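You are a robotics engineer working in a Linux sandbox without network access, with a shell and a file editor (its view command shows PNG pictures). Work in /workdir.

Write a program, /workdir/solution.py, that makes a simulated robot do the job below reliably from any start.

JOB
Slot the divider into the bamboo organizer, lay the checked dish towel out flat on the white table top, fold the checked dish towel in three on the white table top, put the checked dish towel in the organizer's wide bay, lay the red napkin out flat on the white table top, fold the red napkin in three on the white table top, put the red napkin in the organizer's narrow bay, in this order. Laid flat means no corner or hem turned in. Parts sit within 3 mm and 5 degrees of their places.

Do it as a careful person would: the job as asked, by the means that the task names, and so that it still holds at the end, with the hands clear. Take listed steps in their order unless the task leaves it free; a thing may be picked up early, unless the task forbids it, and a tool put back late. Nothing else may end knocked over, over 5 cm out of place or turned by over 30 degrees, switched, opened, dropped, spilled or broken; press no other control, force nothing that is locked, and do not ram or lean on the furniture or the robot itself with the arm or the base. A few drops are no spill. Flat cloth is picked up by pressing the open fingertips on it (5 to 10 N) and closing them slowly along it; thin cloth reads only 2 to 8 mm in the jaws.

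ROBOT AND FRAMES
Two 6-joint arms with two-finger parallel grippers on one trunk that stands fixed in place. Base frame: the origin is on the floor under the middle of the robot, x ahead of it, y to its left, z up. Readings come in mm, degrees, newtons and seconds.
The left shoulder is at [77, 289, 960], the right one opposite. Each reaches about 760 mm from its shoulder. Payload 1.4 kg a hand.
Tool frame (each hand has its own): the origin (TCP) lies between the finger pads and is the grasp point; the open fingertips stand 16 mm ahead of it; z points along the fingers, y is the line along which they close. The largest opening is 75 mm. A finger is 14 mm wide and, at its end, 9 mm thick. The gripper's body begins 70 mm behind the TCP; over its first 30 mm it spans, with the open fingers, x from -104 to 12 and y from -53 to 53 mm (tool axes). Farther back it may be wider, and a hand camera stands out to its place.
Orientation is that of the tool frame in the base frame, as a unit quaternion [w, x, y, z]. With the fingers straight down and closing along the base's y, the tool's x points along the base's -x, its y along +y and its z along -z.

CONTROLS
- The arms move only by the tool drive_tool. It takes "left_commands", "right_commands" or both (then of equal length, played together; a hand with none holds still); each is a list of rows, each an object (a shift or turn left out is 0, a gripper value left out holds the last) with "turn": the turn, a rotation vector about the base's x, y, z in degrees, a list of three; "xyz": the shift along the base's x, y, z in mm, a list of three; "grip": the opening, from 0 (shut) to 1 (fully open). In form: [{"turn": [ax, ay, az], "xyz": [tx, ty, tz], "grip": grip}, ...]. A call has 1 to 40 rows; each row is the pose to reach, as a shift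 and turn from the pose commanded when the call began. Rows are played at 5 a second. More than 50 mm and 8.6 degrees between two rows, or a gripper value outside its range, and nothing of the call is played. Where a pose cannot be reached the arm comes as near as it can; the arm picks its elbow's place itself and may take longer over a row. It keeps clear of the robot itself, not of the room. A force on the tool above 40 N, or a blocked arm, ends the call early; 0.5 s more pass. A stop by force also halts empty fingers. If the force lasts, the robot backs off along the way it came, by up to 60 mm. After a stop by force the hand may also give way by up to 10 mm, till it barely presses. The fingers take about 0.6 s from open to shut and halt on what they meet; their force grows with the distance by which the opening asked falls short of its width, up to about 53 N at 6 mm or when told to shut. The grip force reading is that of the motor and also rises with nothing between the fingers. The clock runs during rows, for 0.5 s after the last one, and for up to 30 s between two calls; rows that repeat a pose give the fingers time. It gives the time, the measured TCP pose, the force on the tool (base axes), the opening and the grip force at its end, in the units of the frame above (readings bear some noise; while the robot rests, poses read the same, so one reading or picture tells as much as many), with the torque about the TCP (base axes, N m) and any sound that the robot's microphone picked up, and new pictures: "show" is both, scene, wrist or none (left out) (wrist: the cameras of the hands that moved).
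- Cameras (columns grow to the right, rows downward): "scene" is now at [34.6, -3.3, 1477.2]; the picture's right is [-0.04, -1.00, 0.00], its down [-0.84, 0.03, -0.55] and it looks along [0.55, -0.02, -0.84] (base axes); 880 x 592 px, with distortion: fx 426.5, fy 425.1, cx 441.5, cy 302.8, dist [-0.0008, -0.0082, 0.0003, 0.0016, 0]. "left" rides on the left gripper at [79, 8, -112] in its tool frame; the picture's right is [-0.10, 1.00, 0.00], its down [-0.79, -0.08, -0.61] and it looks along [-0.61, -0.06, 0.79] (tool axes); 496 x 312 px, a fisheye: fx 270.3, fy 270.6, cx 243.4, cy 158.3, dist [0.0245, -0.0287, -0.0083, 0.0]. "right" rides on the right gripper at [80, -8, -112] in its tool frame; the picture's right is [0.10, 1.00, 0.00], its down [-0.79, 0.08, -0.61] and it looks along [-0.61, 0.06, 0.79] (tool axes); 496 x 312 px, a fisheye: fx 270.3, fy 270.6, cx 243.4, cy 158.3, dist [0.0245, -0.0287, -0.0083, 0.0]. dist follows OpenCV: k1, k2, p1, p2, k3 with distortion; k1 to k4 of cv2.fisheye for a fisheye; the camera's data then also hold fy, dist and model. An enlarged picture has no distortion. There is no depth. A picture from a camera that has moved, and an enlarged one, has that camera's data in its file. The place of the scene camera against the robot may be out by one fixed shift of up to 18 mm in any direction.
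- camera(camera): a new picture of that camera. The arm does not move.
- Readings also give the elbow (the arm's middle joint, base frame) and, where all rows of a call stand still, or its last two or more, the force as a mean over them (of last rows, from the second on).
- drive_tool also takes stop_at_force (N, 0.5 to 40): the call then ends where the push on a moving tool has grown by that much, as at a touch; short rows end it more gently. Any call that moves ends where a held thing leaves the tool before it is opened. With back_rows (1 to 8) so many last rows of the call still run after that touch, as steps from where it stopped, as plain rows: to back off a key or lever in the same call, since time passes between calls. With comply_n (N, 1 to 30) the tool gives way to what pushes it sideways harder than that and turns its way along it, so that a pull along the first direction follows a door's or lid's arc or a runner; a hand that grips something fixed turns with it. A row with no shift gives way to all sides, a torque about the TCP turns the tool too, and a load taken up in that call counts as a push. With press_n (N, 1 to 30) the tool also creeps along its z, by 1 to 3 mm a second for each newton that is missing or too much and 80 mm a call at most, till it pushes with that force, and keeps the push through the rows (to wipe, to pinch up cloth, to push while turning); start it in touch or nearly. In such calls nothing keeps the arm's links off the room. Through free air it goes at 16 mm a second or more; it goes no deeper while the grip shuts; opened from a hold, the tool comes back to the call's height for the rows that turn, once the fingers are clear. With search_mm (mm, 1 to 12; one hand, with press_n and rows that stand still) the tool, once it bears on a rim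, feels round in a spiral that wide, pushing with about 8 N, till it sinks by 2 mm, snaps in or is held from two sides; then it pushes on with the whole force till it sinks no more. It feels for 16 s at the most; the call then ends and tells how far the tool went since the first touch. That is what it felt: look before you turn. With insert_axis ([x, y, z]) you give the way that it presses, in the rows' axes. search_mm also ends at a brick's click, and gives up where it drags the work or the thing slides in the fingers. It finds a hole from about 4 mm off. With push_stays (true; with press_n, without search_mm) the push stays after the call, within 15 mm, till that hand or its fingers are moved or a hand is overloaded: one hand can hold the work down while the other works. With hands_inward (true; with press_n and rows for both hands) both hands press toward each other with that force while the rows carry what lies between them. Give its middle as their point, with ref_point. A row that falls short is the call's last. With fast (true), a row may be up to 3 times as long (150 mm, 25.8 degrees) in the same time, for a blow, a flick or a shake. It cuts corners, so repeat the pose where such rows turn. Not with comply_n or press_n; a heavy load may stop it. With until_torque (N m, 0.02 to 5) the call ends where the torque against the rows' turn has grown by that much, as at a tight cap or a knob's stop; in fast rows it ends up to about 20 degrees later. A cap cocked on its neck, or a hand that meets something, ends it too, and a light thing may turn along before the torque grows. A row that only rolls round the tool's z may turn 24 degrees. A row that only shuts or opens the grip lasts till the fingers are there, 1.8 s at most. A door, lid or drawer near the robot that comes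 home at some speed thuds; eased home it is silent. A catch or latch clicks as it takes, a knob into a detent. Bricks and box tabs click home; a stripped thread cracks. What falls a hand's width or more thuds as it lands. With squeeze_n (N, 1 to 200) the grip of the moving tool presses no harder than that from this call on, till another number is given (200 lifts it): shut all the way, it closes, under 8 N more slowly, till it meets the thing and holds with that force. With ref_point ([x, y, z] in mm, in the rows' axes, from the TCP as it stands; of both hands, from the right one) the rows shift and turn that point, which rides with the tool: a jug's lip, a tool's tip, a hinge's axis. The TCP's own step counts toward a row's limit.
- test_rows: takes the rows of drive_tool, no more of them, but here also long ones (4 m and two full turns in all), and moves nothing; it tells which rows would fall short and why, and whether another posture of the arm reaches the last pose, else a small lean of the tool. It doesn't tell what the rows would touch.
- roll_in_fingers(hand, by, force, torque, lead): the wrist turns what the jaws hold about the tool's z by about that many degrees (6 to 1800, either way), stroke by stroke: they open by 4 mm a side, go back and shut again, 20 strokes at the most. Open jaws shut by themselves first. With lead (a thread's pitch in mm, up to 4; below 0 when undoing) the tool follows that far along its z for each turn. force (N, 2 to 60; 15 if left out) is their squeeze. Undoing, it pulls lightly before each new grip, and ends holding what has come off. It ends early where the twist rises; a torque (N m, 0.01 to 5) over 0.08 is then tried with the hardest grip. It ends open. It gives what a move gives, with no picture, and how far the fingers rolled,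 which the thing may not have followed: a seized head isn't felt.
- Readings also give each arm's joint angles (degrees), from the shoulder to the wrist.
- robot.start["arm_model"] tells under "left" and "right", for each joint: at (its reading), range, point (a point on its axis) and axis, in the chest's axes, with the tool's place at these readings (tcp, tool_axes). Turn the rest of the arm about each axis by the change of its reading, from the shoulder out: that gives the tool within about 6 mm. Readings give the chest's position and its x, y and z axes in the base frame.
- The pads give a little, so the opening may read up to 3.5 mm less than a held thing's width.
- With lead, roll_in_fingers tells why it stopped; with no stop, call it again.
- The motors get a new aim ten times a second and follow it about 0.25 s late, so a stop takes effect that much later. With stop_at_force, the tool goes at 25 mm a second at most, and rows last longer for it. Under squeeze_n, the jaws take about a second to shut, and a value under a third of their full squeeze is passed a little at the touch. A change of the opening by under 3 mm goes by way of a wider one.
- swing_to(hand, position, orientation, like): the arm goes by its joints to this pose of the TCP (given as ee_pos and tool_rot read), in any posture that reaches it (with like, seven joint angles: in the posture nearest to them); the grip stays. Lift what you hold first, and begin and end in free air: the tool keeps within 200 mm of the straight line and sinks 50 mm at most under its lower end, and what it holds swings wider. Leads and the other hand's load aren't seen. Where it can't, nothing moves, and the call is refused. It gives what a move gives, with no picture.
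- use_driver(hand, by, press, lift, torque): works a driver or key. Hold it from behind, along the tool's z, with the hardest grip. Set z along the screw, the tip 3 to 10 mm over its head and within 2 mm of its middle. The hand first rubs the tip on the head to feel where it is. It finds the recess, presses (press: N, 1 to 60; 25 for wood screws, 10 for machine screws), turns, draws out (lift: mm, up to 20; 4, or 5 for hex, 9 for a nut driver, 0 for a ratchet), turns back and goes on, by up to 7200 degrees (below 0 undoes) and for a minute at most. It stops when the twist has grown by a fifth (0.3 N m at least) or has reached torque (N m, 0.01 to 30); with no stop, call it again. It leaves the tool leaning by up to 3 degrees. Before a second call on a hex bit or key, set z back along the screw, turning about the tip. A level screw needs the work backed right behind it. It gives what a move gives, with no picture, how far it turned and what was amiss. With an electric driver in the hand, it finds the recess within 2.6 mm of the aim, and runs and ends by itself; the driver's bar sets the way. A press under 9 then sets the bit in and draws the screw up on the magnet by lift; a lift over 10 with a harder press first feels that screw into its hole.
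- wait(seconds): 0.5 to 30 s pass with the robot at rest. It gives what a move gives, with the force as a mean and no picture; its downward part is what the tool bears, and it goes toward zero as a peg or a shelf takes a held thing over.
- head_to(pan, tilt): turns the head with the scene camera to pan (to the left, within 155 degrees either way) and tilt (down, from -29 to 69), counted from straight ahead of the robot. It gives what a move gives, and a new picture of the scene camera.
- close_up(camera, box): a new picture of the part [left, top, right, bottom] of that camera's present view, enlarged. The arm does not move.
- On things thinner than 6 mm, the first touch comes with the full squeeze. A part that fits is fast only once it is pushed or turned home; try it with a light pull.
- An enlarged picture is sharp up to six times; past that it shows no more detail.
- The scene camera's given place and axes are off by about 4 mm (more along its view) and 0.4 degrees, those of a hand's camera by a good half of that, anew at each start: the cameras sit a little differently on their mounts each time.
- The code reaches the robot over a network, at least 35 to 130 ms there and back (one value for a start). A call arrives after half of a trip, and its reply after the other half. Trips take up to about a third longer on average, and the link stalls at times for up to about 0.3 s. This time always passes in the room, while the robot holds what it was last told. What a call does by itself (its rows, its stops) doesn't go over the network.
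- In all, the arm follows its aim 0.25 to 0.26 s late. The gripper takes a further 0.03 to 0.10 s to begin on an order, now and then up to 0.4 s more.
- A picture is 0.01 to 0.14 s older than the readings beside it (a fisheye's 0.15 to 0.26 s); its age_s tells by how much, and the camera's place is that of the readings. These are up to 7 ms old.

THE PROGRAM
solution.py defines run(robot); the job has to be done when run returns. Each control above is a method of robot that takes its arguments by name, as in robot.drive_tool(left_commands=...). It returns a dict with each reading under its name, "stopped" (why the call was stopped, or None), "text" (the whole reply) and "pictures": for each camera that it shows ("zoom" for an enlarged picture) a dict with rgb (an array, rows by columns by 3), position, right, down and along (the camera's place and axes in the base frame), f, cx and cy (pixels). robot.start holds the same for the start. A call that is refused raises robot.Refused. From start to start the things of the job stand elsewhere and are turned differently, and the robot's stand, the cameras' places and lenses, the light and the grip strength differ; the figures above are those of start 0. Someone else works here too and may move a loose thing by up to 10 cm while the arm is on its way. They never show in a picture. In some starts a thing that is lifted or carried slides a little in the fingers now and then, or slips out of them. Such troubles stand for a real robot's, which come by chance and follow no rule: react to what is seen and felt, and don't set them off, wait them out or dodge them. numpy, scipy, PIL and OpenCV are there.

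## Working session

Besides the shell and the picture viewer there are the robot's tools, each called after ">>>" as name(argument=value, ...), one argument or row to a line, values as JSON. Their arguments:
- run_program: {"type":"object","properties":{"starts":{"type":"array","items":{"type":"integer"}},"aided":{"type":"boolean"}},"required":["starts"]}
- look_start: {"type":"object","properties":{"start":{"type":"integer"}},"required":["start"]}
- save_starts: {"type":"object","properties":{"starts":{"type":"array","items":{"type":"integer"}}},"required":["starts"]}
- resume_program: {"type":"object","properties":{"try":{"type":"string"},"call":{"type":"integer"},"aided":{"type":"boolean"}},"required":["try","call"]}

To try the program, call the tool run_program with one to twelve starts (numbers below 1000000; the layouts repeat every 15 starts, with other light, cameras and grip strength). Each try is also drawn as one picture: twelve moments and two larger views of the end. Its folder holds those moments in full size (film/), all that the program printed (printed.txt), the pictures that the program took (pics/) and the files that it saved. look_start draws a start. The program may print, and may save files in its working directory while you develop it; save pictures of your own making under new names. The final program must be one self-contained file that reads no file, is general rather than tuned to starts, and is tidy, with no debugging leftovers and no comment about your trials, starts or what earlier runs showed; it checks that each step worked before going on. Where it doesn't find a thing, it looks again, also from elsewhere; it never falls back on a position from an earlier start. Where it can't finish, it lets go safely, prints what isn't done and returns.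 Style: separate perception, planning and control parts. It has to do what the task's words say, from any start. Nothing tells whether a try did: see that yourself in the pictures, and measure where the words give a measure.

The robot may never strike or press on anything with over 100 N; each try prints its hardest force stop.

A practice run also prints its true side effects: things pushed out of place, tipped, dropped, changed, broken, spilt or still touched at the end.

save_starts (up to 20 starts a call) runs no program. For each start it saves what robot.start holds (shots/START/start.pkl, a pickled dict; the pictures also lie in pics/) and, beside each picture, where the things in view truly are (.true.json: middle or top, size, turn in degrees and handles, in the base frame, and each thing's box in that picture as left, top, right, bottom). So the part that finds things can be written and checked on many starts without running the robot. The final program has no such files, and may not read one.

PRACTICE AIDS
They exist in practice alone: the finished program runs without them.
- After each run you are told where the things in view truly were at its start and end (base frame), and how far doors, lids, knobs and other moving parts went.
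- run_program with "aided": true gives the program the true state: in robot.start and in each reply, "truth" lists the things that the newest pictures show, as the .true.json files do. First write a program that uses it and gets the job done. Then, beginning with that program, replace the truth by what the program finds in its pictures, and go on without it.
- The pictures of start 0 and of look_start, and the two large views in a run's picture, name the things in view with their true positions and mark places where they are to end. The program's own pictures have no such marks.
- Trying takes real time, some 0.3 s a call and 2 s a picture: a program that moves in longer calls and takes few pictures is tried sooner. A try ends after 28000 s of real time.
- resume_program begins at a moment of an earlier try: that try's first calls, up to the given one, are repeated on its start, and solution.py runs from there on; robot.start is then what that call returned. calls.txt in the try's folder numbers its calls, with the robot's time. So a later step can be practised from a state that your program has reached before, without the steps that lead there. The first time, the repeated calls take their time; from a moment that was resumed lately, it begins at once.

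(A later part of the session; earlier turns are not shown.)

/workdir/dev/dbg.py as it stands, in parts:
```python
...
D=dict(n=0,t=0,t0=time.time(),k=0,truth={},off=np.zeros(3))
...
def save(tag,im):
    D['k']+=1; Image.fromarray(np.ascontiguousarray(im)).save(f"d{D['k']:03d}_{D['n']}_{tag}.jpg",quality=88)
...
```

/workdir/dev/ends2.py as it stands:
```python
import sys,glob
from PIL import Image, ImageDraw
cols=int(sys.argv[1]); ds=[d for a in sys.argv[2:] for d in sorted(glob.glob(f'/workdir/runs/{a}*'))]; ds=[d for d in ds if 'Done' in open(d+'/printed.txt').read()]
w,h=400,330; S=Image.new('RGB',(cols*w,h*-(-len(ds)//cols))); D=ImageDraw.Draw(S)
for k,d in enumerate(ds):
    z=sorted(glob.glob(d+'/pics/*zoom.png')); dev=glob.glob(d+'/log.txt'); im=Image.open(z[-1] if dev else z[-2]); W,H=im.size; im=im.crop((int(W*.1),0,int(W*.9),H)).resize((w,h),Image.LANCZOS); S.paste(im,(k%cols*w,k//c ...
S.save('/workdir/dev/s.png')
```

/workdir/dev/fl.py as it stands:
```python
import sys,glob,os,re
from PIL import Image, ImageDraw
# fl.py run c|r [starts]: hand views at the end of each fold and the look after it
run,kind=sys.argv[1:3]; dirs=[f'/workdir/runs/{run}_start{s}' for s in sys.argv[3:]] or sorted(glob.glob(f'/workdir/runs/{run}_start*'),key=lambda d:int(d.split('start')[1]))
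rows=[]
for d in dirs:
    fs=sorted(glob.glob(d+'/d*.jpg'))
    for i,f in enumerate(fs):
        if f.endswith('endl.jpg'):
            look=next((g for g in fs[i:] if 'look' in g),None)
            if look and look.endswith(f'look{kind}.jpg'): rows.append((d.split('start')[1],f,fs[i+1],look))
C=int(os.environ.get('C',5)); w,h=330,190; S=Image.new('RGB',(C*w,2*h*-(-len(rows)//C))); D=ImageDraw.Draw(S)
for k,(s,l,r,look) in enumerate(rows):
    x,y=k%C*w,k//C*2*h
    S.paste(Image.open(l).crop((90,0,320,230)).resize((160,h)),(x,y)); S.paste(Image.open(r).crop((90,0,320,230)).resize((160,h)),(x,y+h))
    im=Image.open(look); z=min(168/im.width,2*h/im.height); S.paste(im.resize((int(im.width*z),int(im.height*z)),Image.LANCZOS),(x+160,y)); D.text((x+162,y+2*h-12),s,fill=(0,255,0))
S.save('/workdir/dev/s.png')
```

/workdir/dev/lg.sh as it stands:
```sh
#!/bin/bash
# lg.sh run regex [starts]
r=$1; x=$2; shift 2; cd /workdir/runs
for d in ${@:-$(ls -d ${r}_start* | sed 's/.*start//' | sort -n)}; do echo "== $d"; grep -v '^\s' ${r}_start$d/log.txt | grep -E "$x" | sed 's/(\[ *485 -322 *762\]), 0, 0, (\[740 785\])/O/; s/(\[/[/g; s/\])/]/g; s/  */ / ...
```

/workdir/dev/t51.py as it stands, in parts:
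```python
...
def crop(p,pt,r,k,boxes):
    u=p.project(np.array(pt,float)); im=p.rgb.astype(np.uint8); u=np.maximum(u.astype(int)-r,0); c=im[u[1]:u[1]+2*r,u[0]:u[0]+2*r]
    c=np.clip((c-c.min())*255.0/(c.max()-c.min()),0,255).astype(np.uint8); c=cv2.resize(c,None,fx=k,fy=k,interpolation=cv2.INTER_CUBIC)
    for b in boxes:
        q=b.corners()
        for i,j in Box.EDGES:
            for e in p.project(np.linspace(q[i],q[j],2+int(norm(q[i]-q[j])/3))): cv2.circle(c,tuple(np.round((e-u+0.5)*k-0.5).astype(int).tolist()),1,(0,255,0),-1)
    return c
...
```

>>> run_program(
  starts=[4105,4106,4107,4108,4109,4110,4111,4112,4113,4114,4115,4116],
  aided=true,
)

```text
start 4105: the program ran to its end; ended at 755 s after 535 calls; force stops 0; side effects: none; picture: runs/065_start4105/film.png
truly, at the start (base frame, mm): bamboo divider middle [620.0, 13.0, 772.0], turned -94.0 degrees; checked dish towel middle [470.0, 49.0, 759.0]; white table top top [635.0, -22.0, 740.0], turned 90.0 degrees; organizer's wide bay top [485.0, -261.0, 744.0], turned 0.0 degrees; red napkin middle [466.0, 353.0, 762.0]; organizer's narrow bay top [485.0, -407.0, 744.0], turned 0.0 degrees; bamboo organizer middle [485.0, -322.0, 762.0], turned 0.0 degrees; slotted rest middle [620.0, 13.0, 751.0], turned -94.0 degrees
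truly, at the end (base frame, mm): bamboo divider middle [484.0, -345.0, 771.0], turned -180.0 degrees; checked dish towel middle [488.0, -253.0, 748.0]; white table top top [635.0, -22.0, 740.0], turned 90.0 degrees; organizer's wide bay top [484.0, -261.0, 744.0], turned 0.0 degrees; red napkin middle [493.0, -408.0, 747.0]; organizer's narrow bay top [484.0, -407.0, 744.0], turned 0.0 degrees; bamboo organizer middle [484.0, -322.0, 762.0], turned 0.0 degrees
Done: the divider is in its slot, and both cloths lie folded in their bays.

start 4106: the program ran to its end; ended at 499 s after 358 calls; force stops 0; side effects: none; picture: runs/065_start4106/film.png
truly, at the start (base frame, mm): bamboo divider middle [722.0, -64.0, 772.0], turned -88.0 degrees; checked dish towel middle [470.0, 49.0, 759.0]; white table top top [635.0, -22.0, 740.0], turned 90.0 degrees; organizer's wide bay top [485.0, -261.0, 744.0], turned 0.0 degrees; red napkin middle [466.0, 353.0, 762.0]; organizer's narrow bay top [485.0, -407.0, 744.0], turned 0.0 degrees; bamboo organizer middle [485.0, -322.0, 762.0], turned 0.0 degrees; slotted rest middle [722.0, -64.0, 751.0], turned -88.0 degrees
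truly, at the end (base frame, mm): bamboo divider middle [483.0, -345.0, 771.0], turned -180.0 degrees; checked dish towel middle [480.0, -257.0, 747.0]; white table top top [635.0, -22.0, 740.0], turned 90.0 degrees; organizer's wide bay top [484.0, -261.0, 744.0], turned 0.0 degrees; red napkin middle [476.0, -410.0, 747.0]; organizer's narrow bay top [484.0, -407.0, 744.0], turned 0.0 degrees; bamboo organizer middle [484.0, -322.0, 762.0], turned 0.0 degrees
Done: the divider is in its slot, and both cloths lie folded in their bays.

start 4107: the program ran to its end; ended at 410 s after 313 calls; force stops 0; side effects: none; picture: runs/065_start4107/film.png
truly, at the start (base frame, mm): bamboo divider middle [657.0, -8.0, 772.0], turned -93.0 degrees; checked dish towel middle [470.0, 50.0, 759.0]; white table top top [635.0, -22.0, 740.0], turned 90.0 degrees; organizer's wide bay top [485.0, -260.0, 744.0], turned 0.0 degrees; red napkin middle [466.0, 354.0, 762.0]; organizer's narrow bay top [485.0, -406.0, 744.0], turned 0.0 degrees; bamboo organizer middle [485.0, -322.0, 762.0], turned 0.0 degrees
truly, at the end (base frame, mm): bamboo divider middle [485.0, -345.0, 771.0], turned -180.0 degrees; checked dish towel middle [496.0, -252.0, 748.0]; white table top top [635.0, -22.0, 740.0], turned 90.0 degrees; organizer's wide bay top [485.0, -260.0, 744.0], turned 0.0 degrees; red napkin middle [497.0, -404.0, 746.0]; organizer's narrow bay top [485.0, -406.0, 744.0], turned 0.0 degrees; bamboo organizer middle [485.0, -322.0, 762.0], turned 0.0 degrees
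Done: the divider is in its slot, and both cloths lie folded in their bays.

start 4108: the program ran to its end; ended at 570 s after 425 calls; force stops 0; side effects: none; picture: runs/065_start4108/film.png
truly, at the start (base frame, mm): bamboo divider middle [693.0, 1.0, 772.0], turned -64.0 degrees; checked dish towel middle [470.0, 49.0, 759.0]; white table top top [635.0, -22.0, 740.0], turned 90.0 degrees; organizer's wide bay top [485.0, -261.0, 744.0], turned 0.0 degrees; red napkin middle [466.0, 353.0, 762.0]; organizer's narrow bay top [485.0, -407.0, 744.0], turned 0.0 degrees; bamboo organizer middle [485.0, -322.0, 762.0], turned 0.0 degrees; slotted rest middle [693.0, 1.0, 751.0], turned -64.0 degrees
truly, at the end (base frame, mm): bamboo divider middle [483.0, -345.0, 771.0], turned 180.0 degrees; checked dish towel middle [489.0, -256.0, 747.0]; white table top top [635.0, -22.0, 740.0], turned 90.0 degrees; organizer's wide bay top [484.0, -261.0, 744.0], turned 0.0 degrees; red napkin middle [493.0, -410.0, 746.0]; organizer's narrow bay top [484.0, -407.0, 744.0], turned 0.0 degrees; bamboo organizer middle [484.0, -322.0, 762.0], turned 0.0 degrees
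Done: the divider is in its slot, and both cloths lie folded in their bays.

start 4109: the program ran to its end; ended at 600 s after 416 calls; force stops 0; side effects: none; picture: runs/065_start4109/film.png
truly, at the start (base frame, mm): bamboo divider middle [673.0, -45.0, 772.0], turned -90.0 degrees; checked dish towel middle [470.0, 50.0, 759.0]; white table top top [635.0, -22.0, 740.0], turned 90.0 degrees; organizer's wide bay top [485.0, -260.0, 744.0], turned 0.0 degrees; red napkin middle [466.0, 354.0, 762.0]; organizer's narrow bay top [485.0, -406.0, 744.0], turned 0.0 degrees; bamboo organizer middle [485.0, -322.0, 762.0], turned 0.0 degrees; slotted rest middle [673.0, -45.0, 751.0], turned -90.0 degrees
truly, at the end (base frame, mm): bamboo divider middle [485.0, -345.0, 771.0], turned -180.0 degrees; checked dish towel middle [496.0, -254.0, 748.0]; white table top top [635.0, -22.0, 740.0], turned 90.0 degrees; organizer's wide bay top [485.0, -260.0, 744.0], turned 0.0 degrees; red napkin middle [481.0, -406.0, 748.0]; organizer's narrow bay top [485.0, -406.0, 744.0], turned 0.0 degrees; bamboo organizer middle [485.0, -322.0, 762.0], turned 0.0 degrees
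Done: the divider is in its slot, and both cloths lie folded in their bays.

start 4110: the program ran to its end; ended at 735 s after 522 calls; force stops 0; side effects: none; picture: runs/065_start4110/film.png
truly, at the start (base frame, mm): bamboo divider middle [633.0, 25.0, 772.0], turned -69.0 degrees; checked dish towel middle [470.0, 49.0, 759.0]; white table top top [635.0, -22.0, 740.0], turned 90.0 degrees; organizer's wide bay top [485.0, -261.0, 744.0], turned 0.0 degrees; red napkin middle [466.0, 353.0, 762.0]; organizer's narrow bay top [485.0, -407.0, 744.0], turned 0.0 degrees; bamboo organizer middle [485.0, -322.0, 762.0], turned 0.0 degrees; slotted rest middle [633.0, 25.0, 751.0], turned -69.0 degrees
truly, at the end (base frame, mm): bamboo divider middle [484.0, -346.0, 771.0], turned 180.0 degrees; checked dish towel middle [485.0, -256.0, 747.0]; white table top top [635.0, -22.0, 740.0], turned 90.0 degrees; organizer's wide bay top [484.0, -261.0, 744.0], turned 0.0 degrees; red napkin middle [478.0, -406.0, 746.0]; organizer's narrow bay top [484.0, -407.0, 744.0], turned 0.0 degrees; bamboo organizer middle [484.0, -322.0, 762.0], turned 0.0 degrees
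Done: the divider is in its slot, and both cloths lie folded in their bays.

start 4111: the program ran to its end; ended at 422 s after 306 calls; force stops 0; side effects: none; picture: runs/065_start4111/film.png
truly, at the start (base frame, mm): bamboo divider middle [677.0, 41.0, 772.0], turned -92.0 degrees; checked dish towel middle [470.0, 49.0, 759.0]; white table top top [635.0, -22.0, 740.0], turned 90.0 degrees; organizer's wide bay top [485.0, -261.0, 744.0], turned 0.0 degrees; red napkin middle [466.0, 353.0, 762.0]; organizer's narrow bay top [485.0, -407.0, 744.0], turned 0.0 degrees; bamboo organizer middle [485.0, -322.0, 762.0], turned 0.0 degrees; slotted rest middle [677.0, 41.0, 751.0], turned -92.0 degrees
truly, at the end (base frame, mm): bamboo divider middle [484.0, -345.0, 771.0], turned 180.0 degrees; checked dish towel middle [488.0, -249.0, 747.0]; white table top top [635.0, -22.0, 740.0], turned 90.0 degrees; organizer's wide bay top [484.0, -261.0, 744.0], turned 0.0 degrees; red napkin middle [492.0, -406.0, 746.0]; organizer's narrow bay top [484.0, -407.0, 744.0], turned 0.0 degrees; bamboo organizer middle [484.0, -322.0, 762.0], turned 0.0 degrees
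Done: the divider is in its slot, and both cloths lie folded in their bays.

start 4112: the program ran to its end; ended at 581 s after 402 calls; force stops 0; side effects: none; picture: runs/065_start4112/film.png
truly, at the start (base frame, mm): bamboo divider middle [674.0, 7.0, 772.0], turned -107.0 degrees; checked dish towel middle [470.0, 49.0, 759.0]; white table top top [635.0, -22.0, 740.0], turned 90.0 degrees; organizer's wide bay top [485.0, -261.0, 744.0], turned 0.0 degrees; red napkin middle [466.0, 353.0, 762.0]; organizer's narrow bay top [485.0, -407.0, 744.0], turned 0.0 degrees; bamboo organizer middle [485.0, -322.0, 762.0], turned 0.0 degrees; slotted rest middle [674.0, 7.0, 751.0], turned -107.0 degrees
truly, at the end (base frame, mm): bamboo divider middle [484.0, -345.0, 771.0], turned 180.0 degrees; checked dish towel middle [489.0, -253.0, 747.0]; white table top top [635.0, -22.0, 740.0], turned 90.0 degrees; organizer's wide bay top [485.0, -261.0, 744.0], turned 0.0 degrees; red napkin middle [501.0, -413.0, 746.0]; organizer's narrow bay top [485.0, -407.0, 744.0], turned 0.0 degrees; bamboo organizer middle [485.0, -322.0, 762.0], turned 0.0 degrees
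Done: the divider is in its slot, and both cloths lie folded in their bays.

start 4113: the program ran to its end; ended at 591 s after 421 calls; force stops 0; side effects: none; picture: runs/065_start4113/film.png
truly, at the start (base frame, mm): bamboo divider middle [653.0, 1.0, 772.0], turned -86.0 degrees; checked dish towel middle [470.0, 49.0, 759.0]; white table top top [635.0, -22.0, 740.0], turned 90.0 degrees; organizer's wide bay top [485.0, -261.0, 744.0], turned 0.0 degrees; red napkin middle [466.0, 353.0, 762.0]; organizer's narrow bay top [485.0, -407.0, 744.0], turned 0.0 degrees; bamboo organizer middle [485.0, -322.0, 762.0], turned 0.0 degrees; slotted rest middle [653.0, 1.0, 751.0], turned -86.0 degrees
truly, at the end (base frame, mm): bamboo divider middle [484.0, -345.0, 771.0], turned 180.0 degrees; checked dish towel middle [477.0, -253.0, 747.0]; white table top top [635.0, -22.0, 740.0], turned 90.0 degrees; organizer's wide bay top [484.0, -261.0, 744.0], turned 0.0 degrees; red napkin middle [491.0, -404.0, 746.0]; organizer's narrow bay top [484.0, -407.0, 744.0], turned 0.0 degrees; bamboo organizer middle [484.0, -322.0, 762.0], turned 0.0 degrees
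Done: the divider is in its slot, and both cloths lie folded in their bays.

start 4114: the program ran to its end; ended at 466 s after 337 calls; force stops 0; side effects: none; picture: runs/065_start4114/film.png
truly, at the start (base frame, mm): bamboo divider middle [625.0, 5.0, 772.0], turned -87.0 degrees; checked dish towel middle [470.0, 49.0, 759.0]; white table top top [635.0, -22.0, 740.0], turned 90.0 degrees; organizer's wide bay top [485.0, -261.0, 744.0], turned 0.0 degrees; red napkin middle [466.0, 353.0, 762.0]; organizer's narrow bay top [485.0, -407.0, 744.0], turned 0.0 degrees; bamboo organizer middle [485.0, -322.0, 762.0], turned 0.0 degrees; slotted rest middle [625.0, 5.0, 751.0], turned -87.0 degrees
truly, at the end (base frame, mm): bamboo divider middle [485.0, -345.0, 771.0], turned -180.0 degrees; checked dish towel middle [482.0, -252.0, 747.0]; white table top top [635.0, -22.0, 740.0], turned 90.0 degrees; organizer's wide bay top [484.0, -261.0, 744.0], turned 0.0 degrees; red napkin middle [495.0, -408.0, 747.0]; organizer's narrow bay top [484.0, -407.0, 744.0], turned 0.0 degrees; bamboo organizer middle [484.0, -322.0, 762.0], turned 0.0 degrees
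Done: the divider is in its slot, and both cloths lie folded in their bays.

start 4115: the program ran to its end; ended at 453 s after 333 calls; force stops 0; side effects: none; picture: runs/065_start4115/film.png
truly, at the start (base frame, mm): bamboo divider middle [650.0, 34.0, 772.0], turned -70.0 degrees; checked dish towel middle [470.0, 49.0, 759.0]; white table top top [635.0, -22.0, 740.0], turned 90.0 degrees; organizer's wide bay top [485.0, -261.0, 744.0], turned 0.0 degrees; red napkin middle [466.0, 353.0, 762.0]; organizer's narrow bay top [485.0, -407.0, 744.0], turned 0.0 degrees; bamboo organizer middle [485.0, -322.0, 762.0], turned 0.0 degrees; slotted rest middle [650.0, 34.0, 751.0], turned -70.0 degrees
truly, at the end (base frame, mm): bamboo divider middle [484.0, -345.0, 771.0], turned 180.0 degrees; checked dish towel middle [478.0, -252.0, 747.0]; white table top top [635.0, -22.0, 740.0], turned 90.0 degrees; organizer's wide bay top [485.0, -261.0, 744.0], turned 0.0 degrees; red napkin middle [498.0, -401.0, 746.0]; organizer's narrow bay top [485.0, -407.0, 744.0], turned 0.0 degrees; bamboo organizer middle [485.0, -322.0, 762.0], turned 0.0 degrees
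Done: the divider is in its slot, and both cloths lie folded in their bays.

start 4116: the program ran to its end; ended at 780 s after 525 calls; force stops 0; side effects: none; picture: runs/065_start4116/film.png
truly, at the start (base frame, mm): bamboo divider middle [610.0, 18.0, 772.0], turned -91.0 degrees; checked dish towel middle [470.0, 49.0, 759.0]; white table top top [635.0, -22.0, 740.0], turned 90.0 degrees; organizer's wide bay top [485.0, -261.0, 744.0], turned 0.0 degrees; red napkin middle [466.0, 353.0, 762.0]; organizer's narrow bay top [485.0, -407.0, 744.0], turned 0.0 degrees; bamboo organizer middle [485.0, -322.0, 762.0], turned 0.0 degrees; slotted rest middle [610.0, 18.0, 751.0], turned -91.0 degrees
truly, at the end (base frame, mm): bamboo divider middle [484.0, -345.0, 771.0], turned -180.0 degrees; checked dish towel middle [476.0, -261.0, 748.0]; white table top top [635.0, -22.0, 740.0], turned 90.0 degrees; organizer's wide bay top [485.0, -261.0, 744.0], turned 0.0 degrees; red napkin middle [495.0, -404.0, 746.0]; organizer's narrow bay top [485.0, -407.0, 744.0], turned 0.0 degrees; bamboo organizer middle [485.0, -322.0, 762.0], turned 0.0 degrees
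Done: the divider is in its slot, and both cloths lie folded in their bays.
```

```bash
cd /workdir; python3 dev/cs.py 065 cr; W=150 dev/lg.sh 065 'flaws|SETBACK|swing'
```

```text
4105 x319   0/14   0/20 gath L 21 23 R 26 12 asym  -2   6 op 2.9 2.8 roll -0.3 -0.2 tq  0.17 -0.17 | U z 83  4 hem -161 -165 | E  -177 -184 | R  -210 w 152 139 top 19 | B w 146 142 l-263-266 top 26
4106 x333   0/26   0/26 gath L 17 23 R 27 17 asym  -5   3 op 2.7 2.8 roll -0.0  0.5 tq  0.11 -0.10 | U z 43  2 hem -163 -166 | E  -159 -168 | R  -168 w 133 128 top 18 | B w 134 134 l-266-267 top 22
4107 x330  -1/26  -1/26 gath L 19 21 R 26 20 asym  -4   0 op 2.1 2.4 roll  0.3  0.0 tq  0.21  0.00 | U z 23135 hem -155 -166 | E  -167 -168 | R  -180 w 137 132 top 12 | B w 133 132 l-267-267 top 22
4108 x336   0/26   0/26 gath L 23 19 R 24 18 asym  -0   0 op 2.6 2.8 roll  0.2  0.1 tq  0.14  0.09 | U z 43  2 hem -156 -164 | E  -159 -176 | R  -174 w 133 131 top 20 | B w 135 133 l-268-265 top 22
4109 x331  -1/26  -1/26 gath L 20 25 R 26 15 asym  -3   5 op 2.6 2.1 roll  0.1 -0.1 tq  0.17 -0.07 | U z 41  2 hem -164 -170 | E  -171 -195 | R  -185 w 133 128 top 21 | B w 134 131 l-268-260 top 26
4110 x316   0/14   0/20 gath L 20 24 R 26 21 asym  -3   2 op 2.5 2.3 roll -0.1  0.1 tq  0.28  0.08 | U z 25  2 hem -164 -166 | E  -161 -183 | R  -177 w 133 132 top 21 | B w 135 132 l-266-267 top 18
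4111 x329   0/20   0/32 gath L 24 21 R 23 20 asym   0   0 op 2.9 2.8 roll  0.0  0.0 tq  0.09  0.08 | U z 43  3 hem -157 -172 | E  -167 -166 | R  -182 w 135 132 top 14 | B w 133 134 l-268-267 top 18
4112 x331   0/26   0/26 gath L 22 23 R 25 18 asym  -2   2 op 2.6 2.7 roll -0.0  0.2 tq  0.11  0.16 | U z102  2 hem -157 -167 | E  -156 -188 | R  -165 w 132 126 top 17 | B w 135 133 l-267-266 top 19
4113 x333   0/26   0/26 gath L 19 22 R 27 16 asym  -4   3 op 2.6 2.8 roll  0.3 -0.0 tq  0.06 -0.12 | U z 20135 hem -162 -165 | E  -175 -179 | R  -224 w 153 139 top 19 | B w 152 152 l-266-268 top 15
4114 x321  15/20   0/14 gath L 23 27 R 26 17 asym  -2   5 op 2.6 2.9 roll  0.4  0.3 tq  0.13 -0.16 | U z 47  6 hem -156 -164 | E  -167 -174 | R  -198 w 143 131 top 23 | B w 148 135 l-265-266 top 29
4115 x322  15/20   0/20 gath L 22 23 R 24 21 asym  -1   1 op 2.2 2.6 roll  1.5 -0.1 tq -0.30 -0.13 | U z 43135 hem -152 -165 | E  -167 -184 | R  -204 w 151 143 top 17 | B w 150 151 l-264-267 top 18
4116 x319  15/20 -15/26 gath L 19 18 R 27 33 asym  -4  -8 op 2.5 2.5 roll  1.5  0.0 tq -0.26 -0.05 | U z 29 10 hem -160 -161 | E  -164 -178 | R  -190 w 131 135 top 31 | B w 152 134 l-267-266 top 26
4105 x349  -3/38  -3/26 gath L 20 28 R 23 15 asym  -2   6 op 1.8 2.5 roll  0.4 -0.3 tq -0.12  0.05 | U z 45 73 hem -108 -121 | E  -103 -157 | R  -102 w  80 120 top 29
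4105 x344   0/32   0/26 gath L 23 25 R 22 19 asym   0   3 op 2.0 2.6 roll  0.4 -0.2 tq -0.11  0.05 | U z  7 61 hem -104 -114 | E  -107 -119 | R  -108 w  80  81 top  6 | B w  78  77 l-247-250 top 16
4106 x350   0/32   0/26 gath L 23 21 R 21 24 asym   1  -2 op 1.7 2.3 roll  0.5  0.1 tq -0.05 -0.03 | U z  3 41 hem -108 -107 | E  -107 -109 | R  -126 w  81  79 top  4 | B w  81  80 l-248-246 top 24
4107 x349   0/32   0/20 gath L 25 21 R 20 19 asym   2   1 op 1.5 2.0 roll  0.5  0.1 tq  0.10 -0.11 | U z  6 83 hem -104 -111 | E  -100 -140 | R  -119 w  82  89 top 22 | B w  80  81 l-247-250 top 14
4108 x349   0/32   0/20 gath L 27 25 R 22 21 asym   2   2 op 2.1 2.3 roll  0.3  0.1 tq  0.15  0.00 | U z  6 45 hem -100 -108 | E   -99 -114 | R  -102 w  82  81 top  5 | B w  81  80 l-248-247 top 14
4109 x351   2/32   2/20 gath L 25 24 R 20 20 asym   2   2 op 2.1 2.3 roll  0.3  0.1 tq  0.00 -0.10 | U z  1 82 hem -107 -116 | E  -107 -144 | R  -110 w  82  91 top 22 | B w  80  60 l-248-249 top 40
4110 x332   0/26   0/14 gath L 23 23 R 23 21 asym   0   1 op 1.7 2.2 roll  0.1 -0.1 tq  0.16  0.03 | U z  8 83 hem  -97 -109 | E   -98 -139 | R  -103 w  82  89 top 21 | B w  80  79 l-249-249 top 13
4111 x349   0/32   0/20 gath L 23 20 R 21 22 asym   1  -1 op 1.9 2.5 roll  0.4  0.1 tq  0.06 -0.08 | U z 10 84 hem  -96 -108 | E   -96 -113 | R  -100 w  82  81 top  5 | B w  82  81 l-247-249 top 12
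4112 x348   1/32   1/20 gath L 25 23 R 24 20 asym   0   2 op 2.0 1.8 roll  0.3  0.4 tq  0.04  0.09 | U z  8 81 hem -101 -110 | E  -101 -148 | R  -106 w  82  99 top 22 | B w  80  78 l-244-246 top 15
4113 x350   1/32   1/20 gath L 24 23 R 20 17 asym   2   3 op 2.2 2.1 roll  0.8  0.1 tq  0.07 -0.17 | U z 23  5 hem -102 -110 | E  -103 -116 | R  -123 w  81  78 top  8 | B w  82  79 l-246-249 top 14
4114 x348   1/38   1/26 gath L 26 23 R 23 18 asym   2   2 op 2.3 1.8 roll  0.5 -0.1 tq  0.03 -0.13 | U z  2  5 hem  -97 -110 | E   -97 -112 | R  -101 w  82  81 top  4 | B w  81  79 l-243-245 top 18
4115 x350   1/32   1/20 gath L 27 21 R 20 19 asym   4   1 op 2.1 2.4 roll  0.2 -0.2 tq  0.08  0.06 | U z  1 82 hem -103 -108 | E   -98 -114 | R  -121 w  81  79 top  5 | B w  81  80 l-248-249 top 15
4116 x335   1/26   1/14 gath L 24 26 R 21 14 asym   2   6 op 2.2 2.4 roll  0.4  0.2 tq -0.15 -0.25 | U z  9 25 hem -108 -112 | E  -111 -117 | R  -114 w  83  80 top  7 | B w  80  77 l-249-252 top 14
== 4105
[153 t=205] flaws [-2.3 5.9 -1.5 21. ]
[156 t=210] SETBACK the checked dish towel bunches up in the fingers
[213 t=286] flaws [-3.4 5. 3.5 4.8]
[328 t=445] flaws [-0.8 3.7 -2.8 5.6]
[477 t=677] flaws [-1.8 1.8 -1.8 2.9]
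== 4106
[151 t=206] flaws [-3.3 2.4 -5.8 4.6]
[304 t=429] flaws [-0.8 2.2 -3.4 3. ]
== 4107
[147 t=191] flaws [-0.4 2.2 -3.1 5.1]
[259 t=344] flaws [-0.3 1.8 -2.2 1.8]
== 4108
[97 t=121] SETBACK the checked dish towel is not where it was seen
[108 t=134] SETBACK the checked dish towel is not where it was seen
[120 t=149] SETBACK the checked dish towel is not where it was seen
[131 t=162] SETBACK the checked dish towel is not where it was seen
[143 t=177] SETBACK the checked dish towel is not where it was seen
[223 t=295] flaws [ 6.4 2.8 -2.1 5.3]
[371 t=504] flaws [-1.2 2. -5.6 1.6]
== 4109
[152 t=217] flaws [ 2.6 2.7 -1.8 4.7]
[349 t=511] flaws [-0. 2.7 0.1 2.3]
== 4110
[149 t=203] flaws [-5.3 1.6 -0.6 13.3]
[152 t=208] SETBACK the checked dish towel bunches up in the fingers
[189 t=260] flaws [-5.1 2.3 -3.6 21.2]
[192 t=275] SETBACK the checked dish towel bunches up in the fingers
[232 t=332] flaws [-3.2 2.4 -4. 16.6]
[235 t=337] SETBACK the checked dish towel bunches up in the fingers
[273 t=392] flaws [-5.9 9. -3.5 19.8]
[276 t=402] SETBACK the checked dish towel bunches up in the fingers
[316 t=458] flaws [-4.8 6.6 0. 12.7]
[464 t=663] flaws [-1. 2.4 -2.3 1.8]
== 4111
[145 t=195] flaws [-7.1 2.3 -4.1 5.8]
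[252 t=353] flaws [-4.5 2.5 -3.3 2.1]
== 4112
[153 t=207] flaws [ 0.9 3.1 -2.2 7.3]
[348 t=510] flaws [ 0.4 3.3 -1. 2.3]
== 4113
[145 t=190] flaws [-0.2 2.6 -0.6 5.2]
[294 t=407] flaws [-1.2 1.9 -8.8 12.2]
[297 t=418] SETBACK the red napkin bunches up in the fingers
[366 t=524] flaws [-1. 3.5 -4. 3.4]
== 4114
[153 t=209] flaws [-3.7 7.1 1.6 5.9]
[280 t=393] flaws [ 0.2 3.2 -1.6 2.7]
== 4115
[163 t=222] flaws [-6.8 2.5 -5.3 6.5]
[279 t=384] flaws [-1. 2.7 -1.3 1.8]
== 4116
[169 t=248] flaws [-3.5 4.5 -2.2 5. ]
[336 t=494] flaws [-15.2 11.5 35.6 8.9]
[339 t=501] SETBACK the red napkin bunches up in the fingers
[409 t=611] flaws [ 1.6 14. 1. 5.5]
[412 t=617] SETBACK the red napkin bunches up in the fingers
[467 t=705] flaws [-1.7 6.4 -0.2 4.1]
```

```bash
cd /workdir; python3 dev/ends2.py 4 065_; cp dev/s.png dev/s1.png; python3 dev/fl.py 065 c
```

```text
(no output)
```

View /workdir/dev/s1.png

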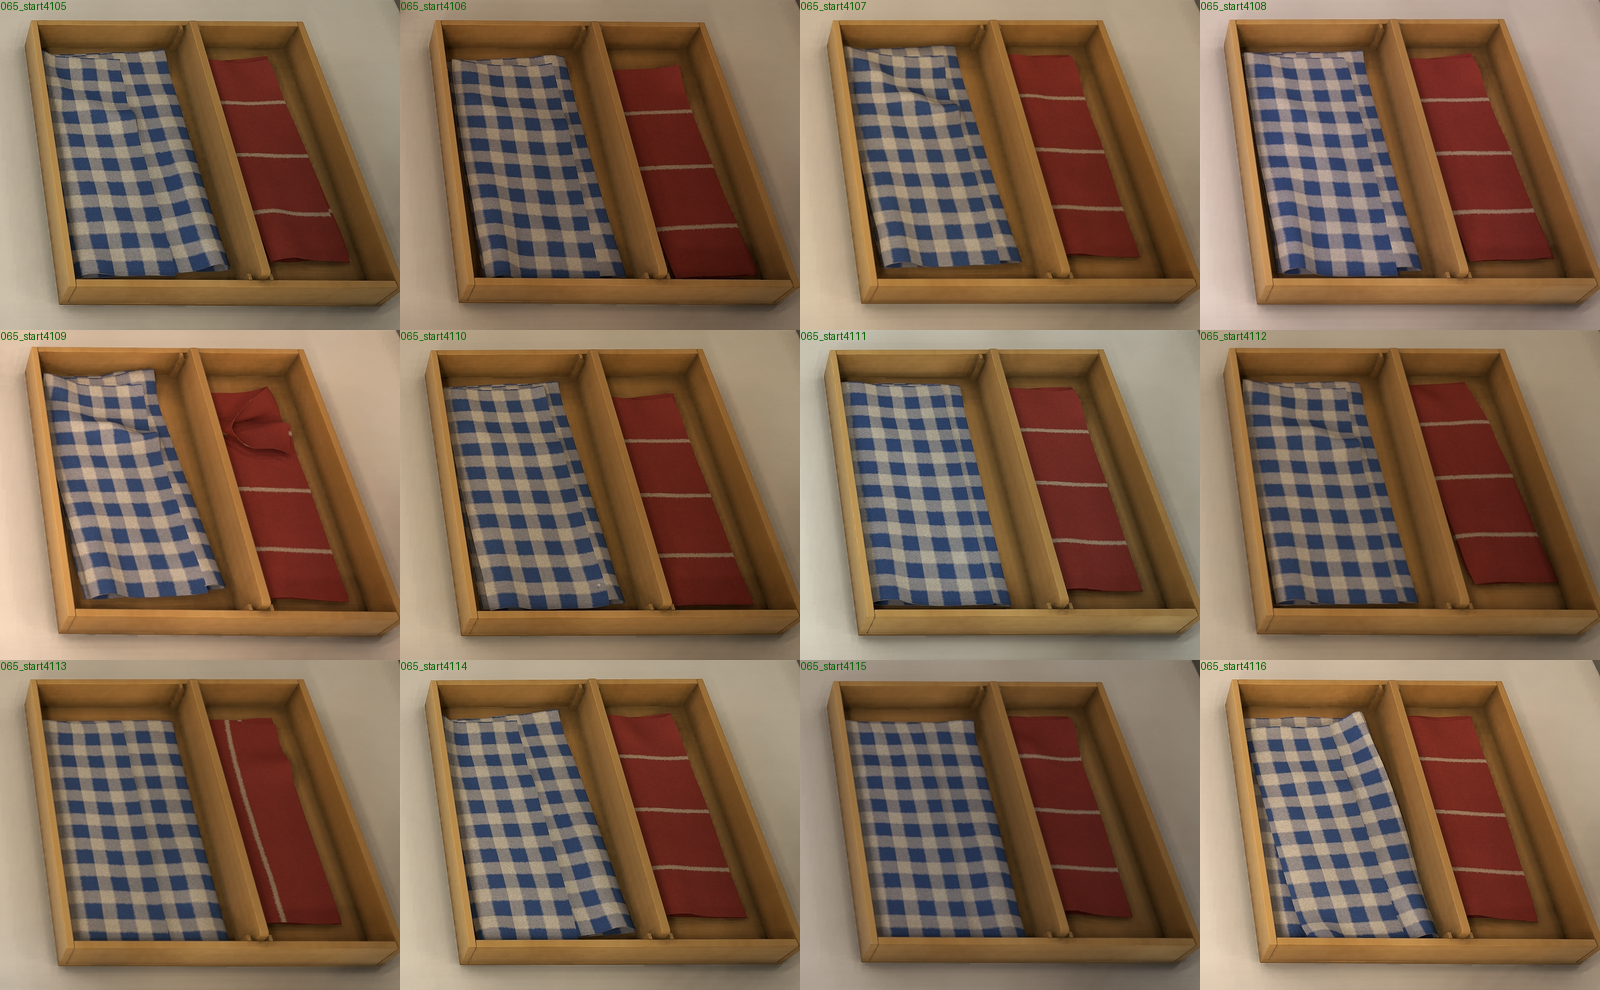

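View /workdir/dev/s.png

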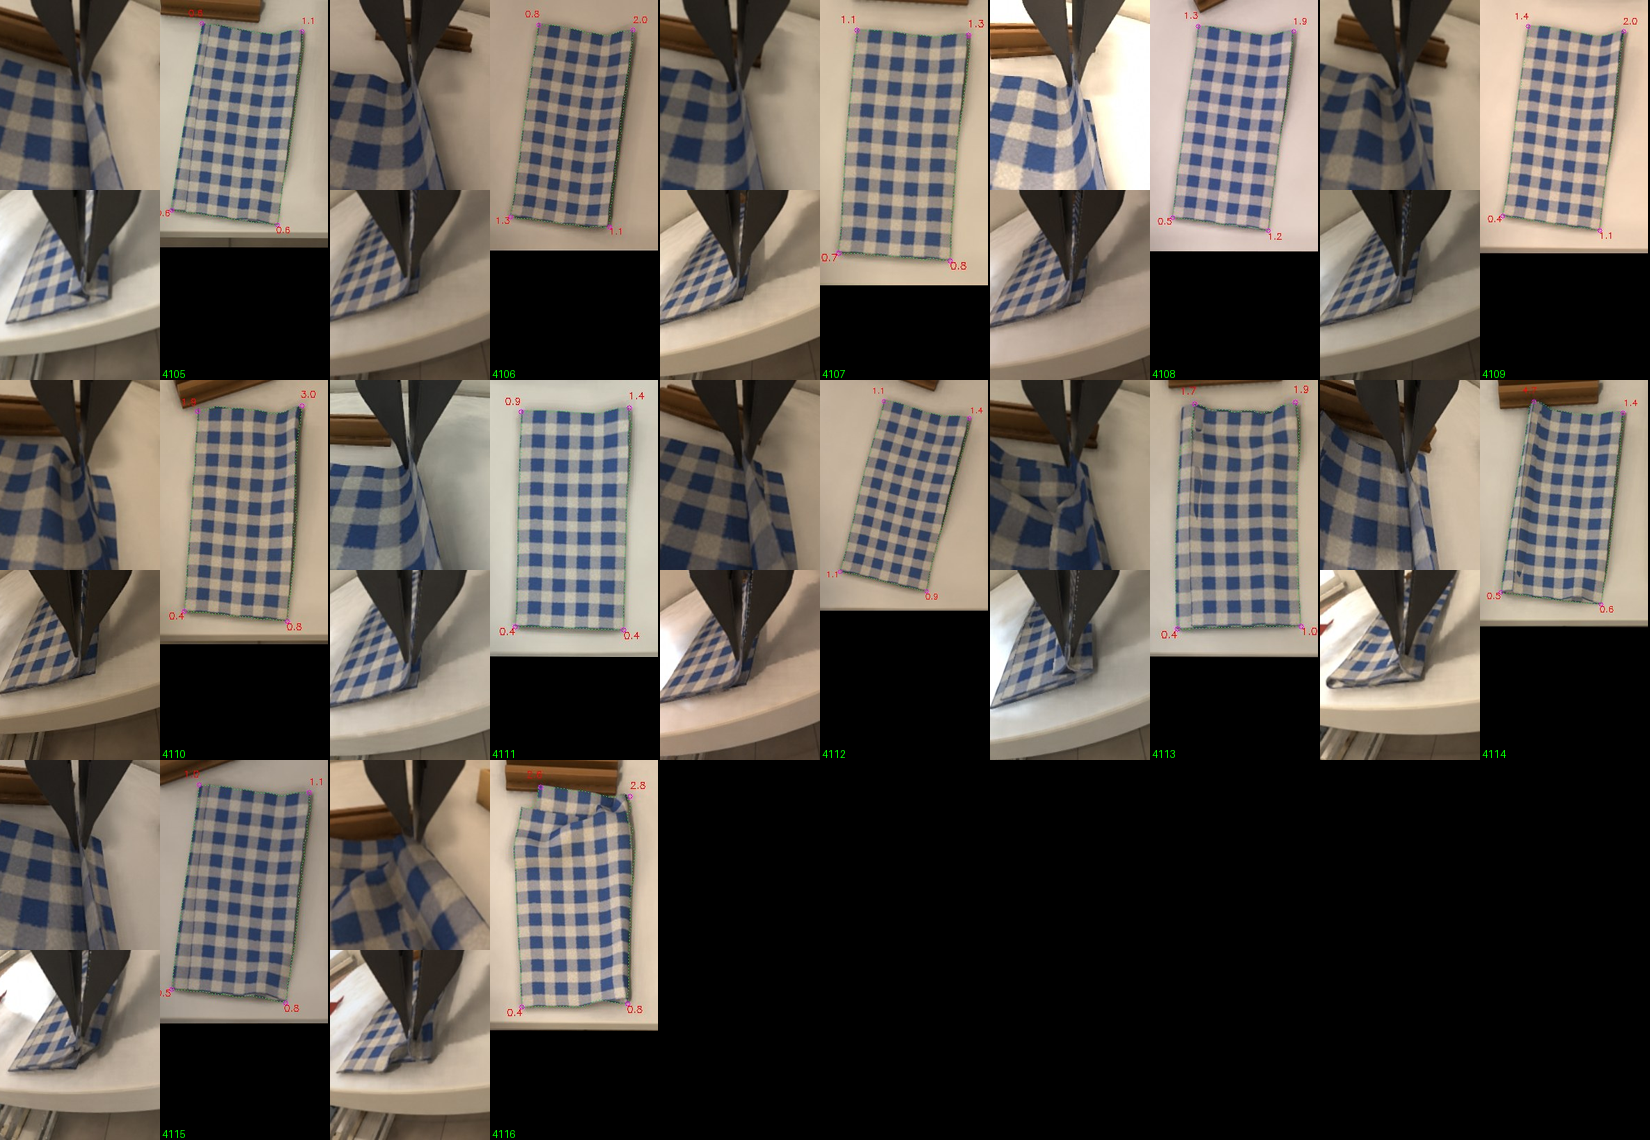

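```bash
cd /workdir; ls runs/065_start4113/ | head -60; cat dev/sh.py
```

```text
calls.txt
d001_54_div.jpg
d002_83_div.jpg
d003_83_div.jpg
d004_83_div.jpg
d005_86_lookc.jpg
d006_89_lookc.jpg
d007_100_lookc.jpg
d008_111_lookc.jpg
d009_126_lookc.jpg
d010_141_Pl.jpg
d011_142_Pr.jpg
d012_148_Ul.jpg
d013_149_Ur.jpg
d014_152_endl.jpg
d015_153_endr.jpg
d016_159_lookc.jpg
d017_171_dipr.jpg
d018_174_clampr.jpg
d019_176_lookc.jpg
d020_181_hangr.jpg
d021_183_lowr.jpg
d022_185_laidr.jpg
d023_187_openr.jpg
d024_189_open.jpg
d025_191_wipedr.jpg
d026_194_lookc.jpg
d027_196_lookc.jpg
d028_198_done.jpg
d029_201_lookr.jpg
d030_204_lookr.jpg
d031_214_lookr.jpg
d032_225_lookr.jpg
d033_241_lookr.jpg
d034_258_lookr.jpg
d035_275_lookr.jpg
d036_290_Pl.jpg
d037_291_Pr.jpg
d038_300_lookr.jpg
d039_303_lookr.jpg
d040_318_lookr.jpg
d041_334_lookr.jpg
d042_346_lookr.jpg
d043_362_Pl.jpg
d044_363_Pr.jpg
d045_369_Ul.jpg
d046_370_Ur.jpg
d047_373_endl.jpg
d048_374_endr.jpg
d049_380_lookr.jpg
d050_392_dipr.jpg
d051_396_clampr.jpg
d052_398_lookr.jpg
d053_403_hangr.jpg
d054_405_lowr.jpg
d055_407_laidr.jpg
d056_409_openr.jpg
d057_411_open.jpg
d058_413_wipedr.jpg
d059_416_lookr.jpg
import sys,glob,os,re
from PIL import Image, ImageDraw
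# sh.py run regex cols cellw cellh [starts]  -> one row group per start
run,rx,cols,w,h=sys.argv[1],sys.argv[2],*map(int,sys.argv[3:6]); starts=sys.argv[6:]
dirs=[f'/workdir/runs/{run}_start{s}' for s in starts] or sorted(glob.glob(f'/workdir/runs/{run}_start*'),key=lambda d:int(d.split('start')[1]))
cells=[]
for d in dirs:
    fs=[f for f in sorted(glob.glob(d+'/d*.jpg')) if re.search(rx,os.path.basename(f))]
    a,b=(os.environ.get('R','0:999').split(':')); fs=fs[int(a):int(b) if b else None]
    cells+=fs+([None]*(-len(fs)%cols) if not os.environ.get('PACK') else [])
S=Image.new('RGB',(cols*w,h*((len(cells)+cols-1)//cols))); D=ImageDraw.Draw(S)
for k,f in enumerate(cells):
    if not f: continue
    im=Image.open(f); s=min(w/im.width,h/im.height); S.paste(im.resize((int(im.width*s),int(im.height*s)),Image.LANCZOS),(k%cols*w,k//cols*h))
    t=f.split('start')[1].split('/')[0]+' '+os.path.basename(f)[5:-4]; D.rectangle([k%cols*w,k//cols*h,k%cols*w+6*len(t),k//cols*h+11],fill=0); D.text((k%cols*w+1,k//cols*h),t,fill=(0,255,0))
S.save('/workdir/dev/s.png'); print(S.size)
```

```bash
cd /workdir; python3 - <<'E'
import glob
from PIL import Image, ImageDraw
rows=[]
for s in (4105,4113,4114,4115,4116,4107):
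    fs=sorted(glob.glob(f'runs/065_start{s}/d*.jpg')); i=next(i for i,f in enumerate(fs) if f.endswith('endl.jpg'))
    rows.append((s,[fs[i-3],fs[i-1],fs[i+1],fs[i-2],fs[i]]))
S=Image.new('RGB',(5*380,6*230)); D=ImageDraw.Draw(S)
for r,(s,fs) in enumerate(rows):
    for c,f in enumerate(fs):
        S.paste(Image.open(f).crop((15,0,395,230)),(c*380,r*230)); D.text((c*380+2,r*230+2),f'{s} {f[-12:-4]}',fill=(0,255,0))
S.save('dev/s.png')
E
for s in 4105 4113 4114 4115 4107; do grep ' C c [UE]' runs/065_start$s/log.txt | cut -c1-260; done
```

```text
[215 t=289] C c U {"c": [[-141, 11, 83], [122, 23, 4], [-140, -161, 1], [125, -165, 4]], "tips": [[121, 1, 122], [-120, 4, 124]], "open": [2.8, 2.9], "top": 139.0, "tq": [[0.01, -0.02, -0.01], [-0.02, -0.05, -0.02]], "f": [[1.3, 0.5, 0.0], [-0.4, -0.1, -1.5]],
[219 t=294] C c E {"c": [[-139, -177, 6], [-135, -62, 1], [128, -184, 12], [132, -75, 1]], "tips": [[122, -164, 17], [-118, -161, 16]], "open": [3.1, 2.9], "top": 35.0, "tq": [[0.03, 0.02, 0.05], [-0.02, -0.02, -0.03]], "f": [[2.9, -1.7, 1.5], [-0.4, 0.1, 1.3]
[147 t=193] C c U {"c": [[-134, 11, 20], [132, 5, 135], [-134, -162, 1], [131, -165, 1]], "tips": [[121, 4, 123], [-119, 2, 122]], "open": [2.8, 2.5], "top": 137.0, "tq": [[0.02, -0.02, 0.01], [-0.05, -0.01, 0.04]], "f": [[3.6, -1.4, 0.2], [0.3, 0.4, -1.2]], "
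[151 t=198] C c E {"c": [[-133, -175, 7], [-130, -63, 1], [135, -179, 4], [134, -74, 1]], "tips": [[124, -162, 16], [-115, -158, 18]], "open": [2.6, 2.5], "top": 36.0, "tq": [[0.06, 0.06, -0.01], [0.0, 0.0, -0.08]], "f": [[-5.2, 3.4, 1.3], [1.2, 0.4, 1.2]], "r
[155 t=212] C c U {"c": [[-131, 14, 47], [131, 21, 6], [-132, -156, 1], [132, -164, 1]], "tips": [[119, 2, 123], [-116, 1, 124]], "open": [2.8, 2.6], "top": 138.0, "tq": [[0.05, -0.04, 0.0], [0.0, -0.03, 0.01]], "f": [[-4.0, -0.2, -1.0], [0.9, 1.1, -2.1]], "ro
[159 t=217] C c E {"c": [[-133, -167, 1], [-131, -59, 1], [133, -174, 12], [137, -73, 1]], "tips": [[120, -156, 13], [-116, -151, 17]], "open": [2.8, 2.6], "top": 35.0, "tq": [[-0.03, 0.06, 0.0], [-0.05, -0.01, -0.08]], "f": [[-4.8, 2.0, 1.1], [0.1, 0.3, 0.9]]
[165 t=225] C c U {"c": [[-141, -152, 1], [-134, 16, 43], [125, -165, 1], [131, 8, 135]], "tips": [[121, 5, 122], [-116, 4, 121]], "open": [2.6, 2.2], "top": 137.0, "tq": [[0.02, -0.04, 0.0], [-0.04, -0.03, -0.02]], "f": [[-0.6, -0.7, -0.8], [0.6, -1.2, -2.3]]
[169 t=230] C c E {"c": [[-134, -167, 30], [-134, -58, 1], [130, -184, 8], [135, -73, 1]], "tips": [[122, -163, 14], [-115, -158, 18]], "open": [2.6, 2.2], "top": 36.0, "tq": [[0.03, 0.08, -0.02], [-0.05, -0.03, -0.05]], "f": [[-5.0, 0.9, 1.3], [1.6, 0.2, 2.4]
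[149 t=194] C c U {"c": [[-139, -155, 1], [-135, 25, 23], [128, -166, 1], [133, 3, 135]], "tips": [[123, 4, 123], [-120, 2, 123]], "open": [2.4, 2.1], "top": 137.0, "tq": [[0.05, 0.0, 0.02], [-0.09, -0.05, -0.02]], "f": [[5.2, -3.0, -0.8], [0.9, 0.1, -1.0]], "
[153 t=199] C c E {"c": [[-131, -167, 29], [-125, -43, 4], [138, -168, 9], [139, -59, 8]], "tips": [[126, -164, 15], [-117, -161, 15]], "open": [2.5, 2.1], "top": 30.0, "tq": [[0.0, 0.03, 0.05], [-0.04, -0.02, -0.04]], "f": [[4.4, -2.8, 0.6], [0.5, 0.5, 1.3]],
```

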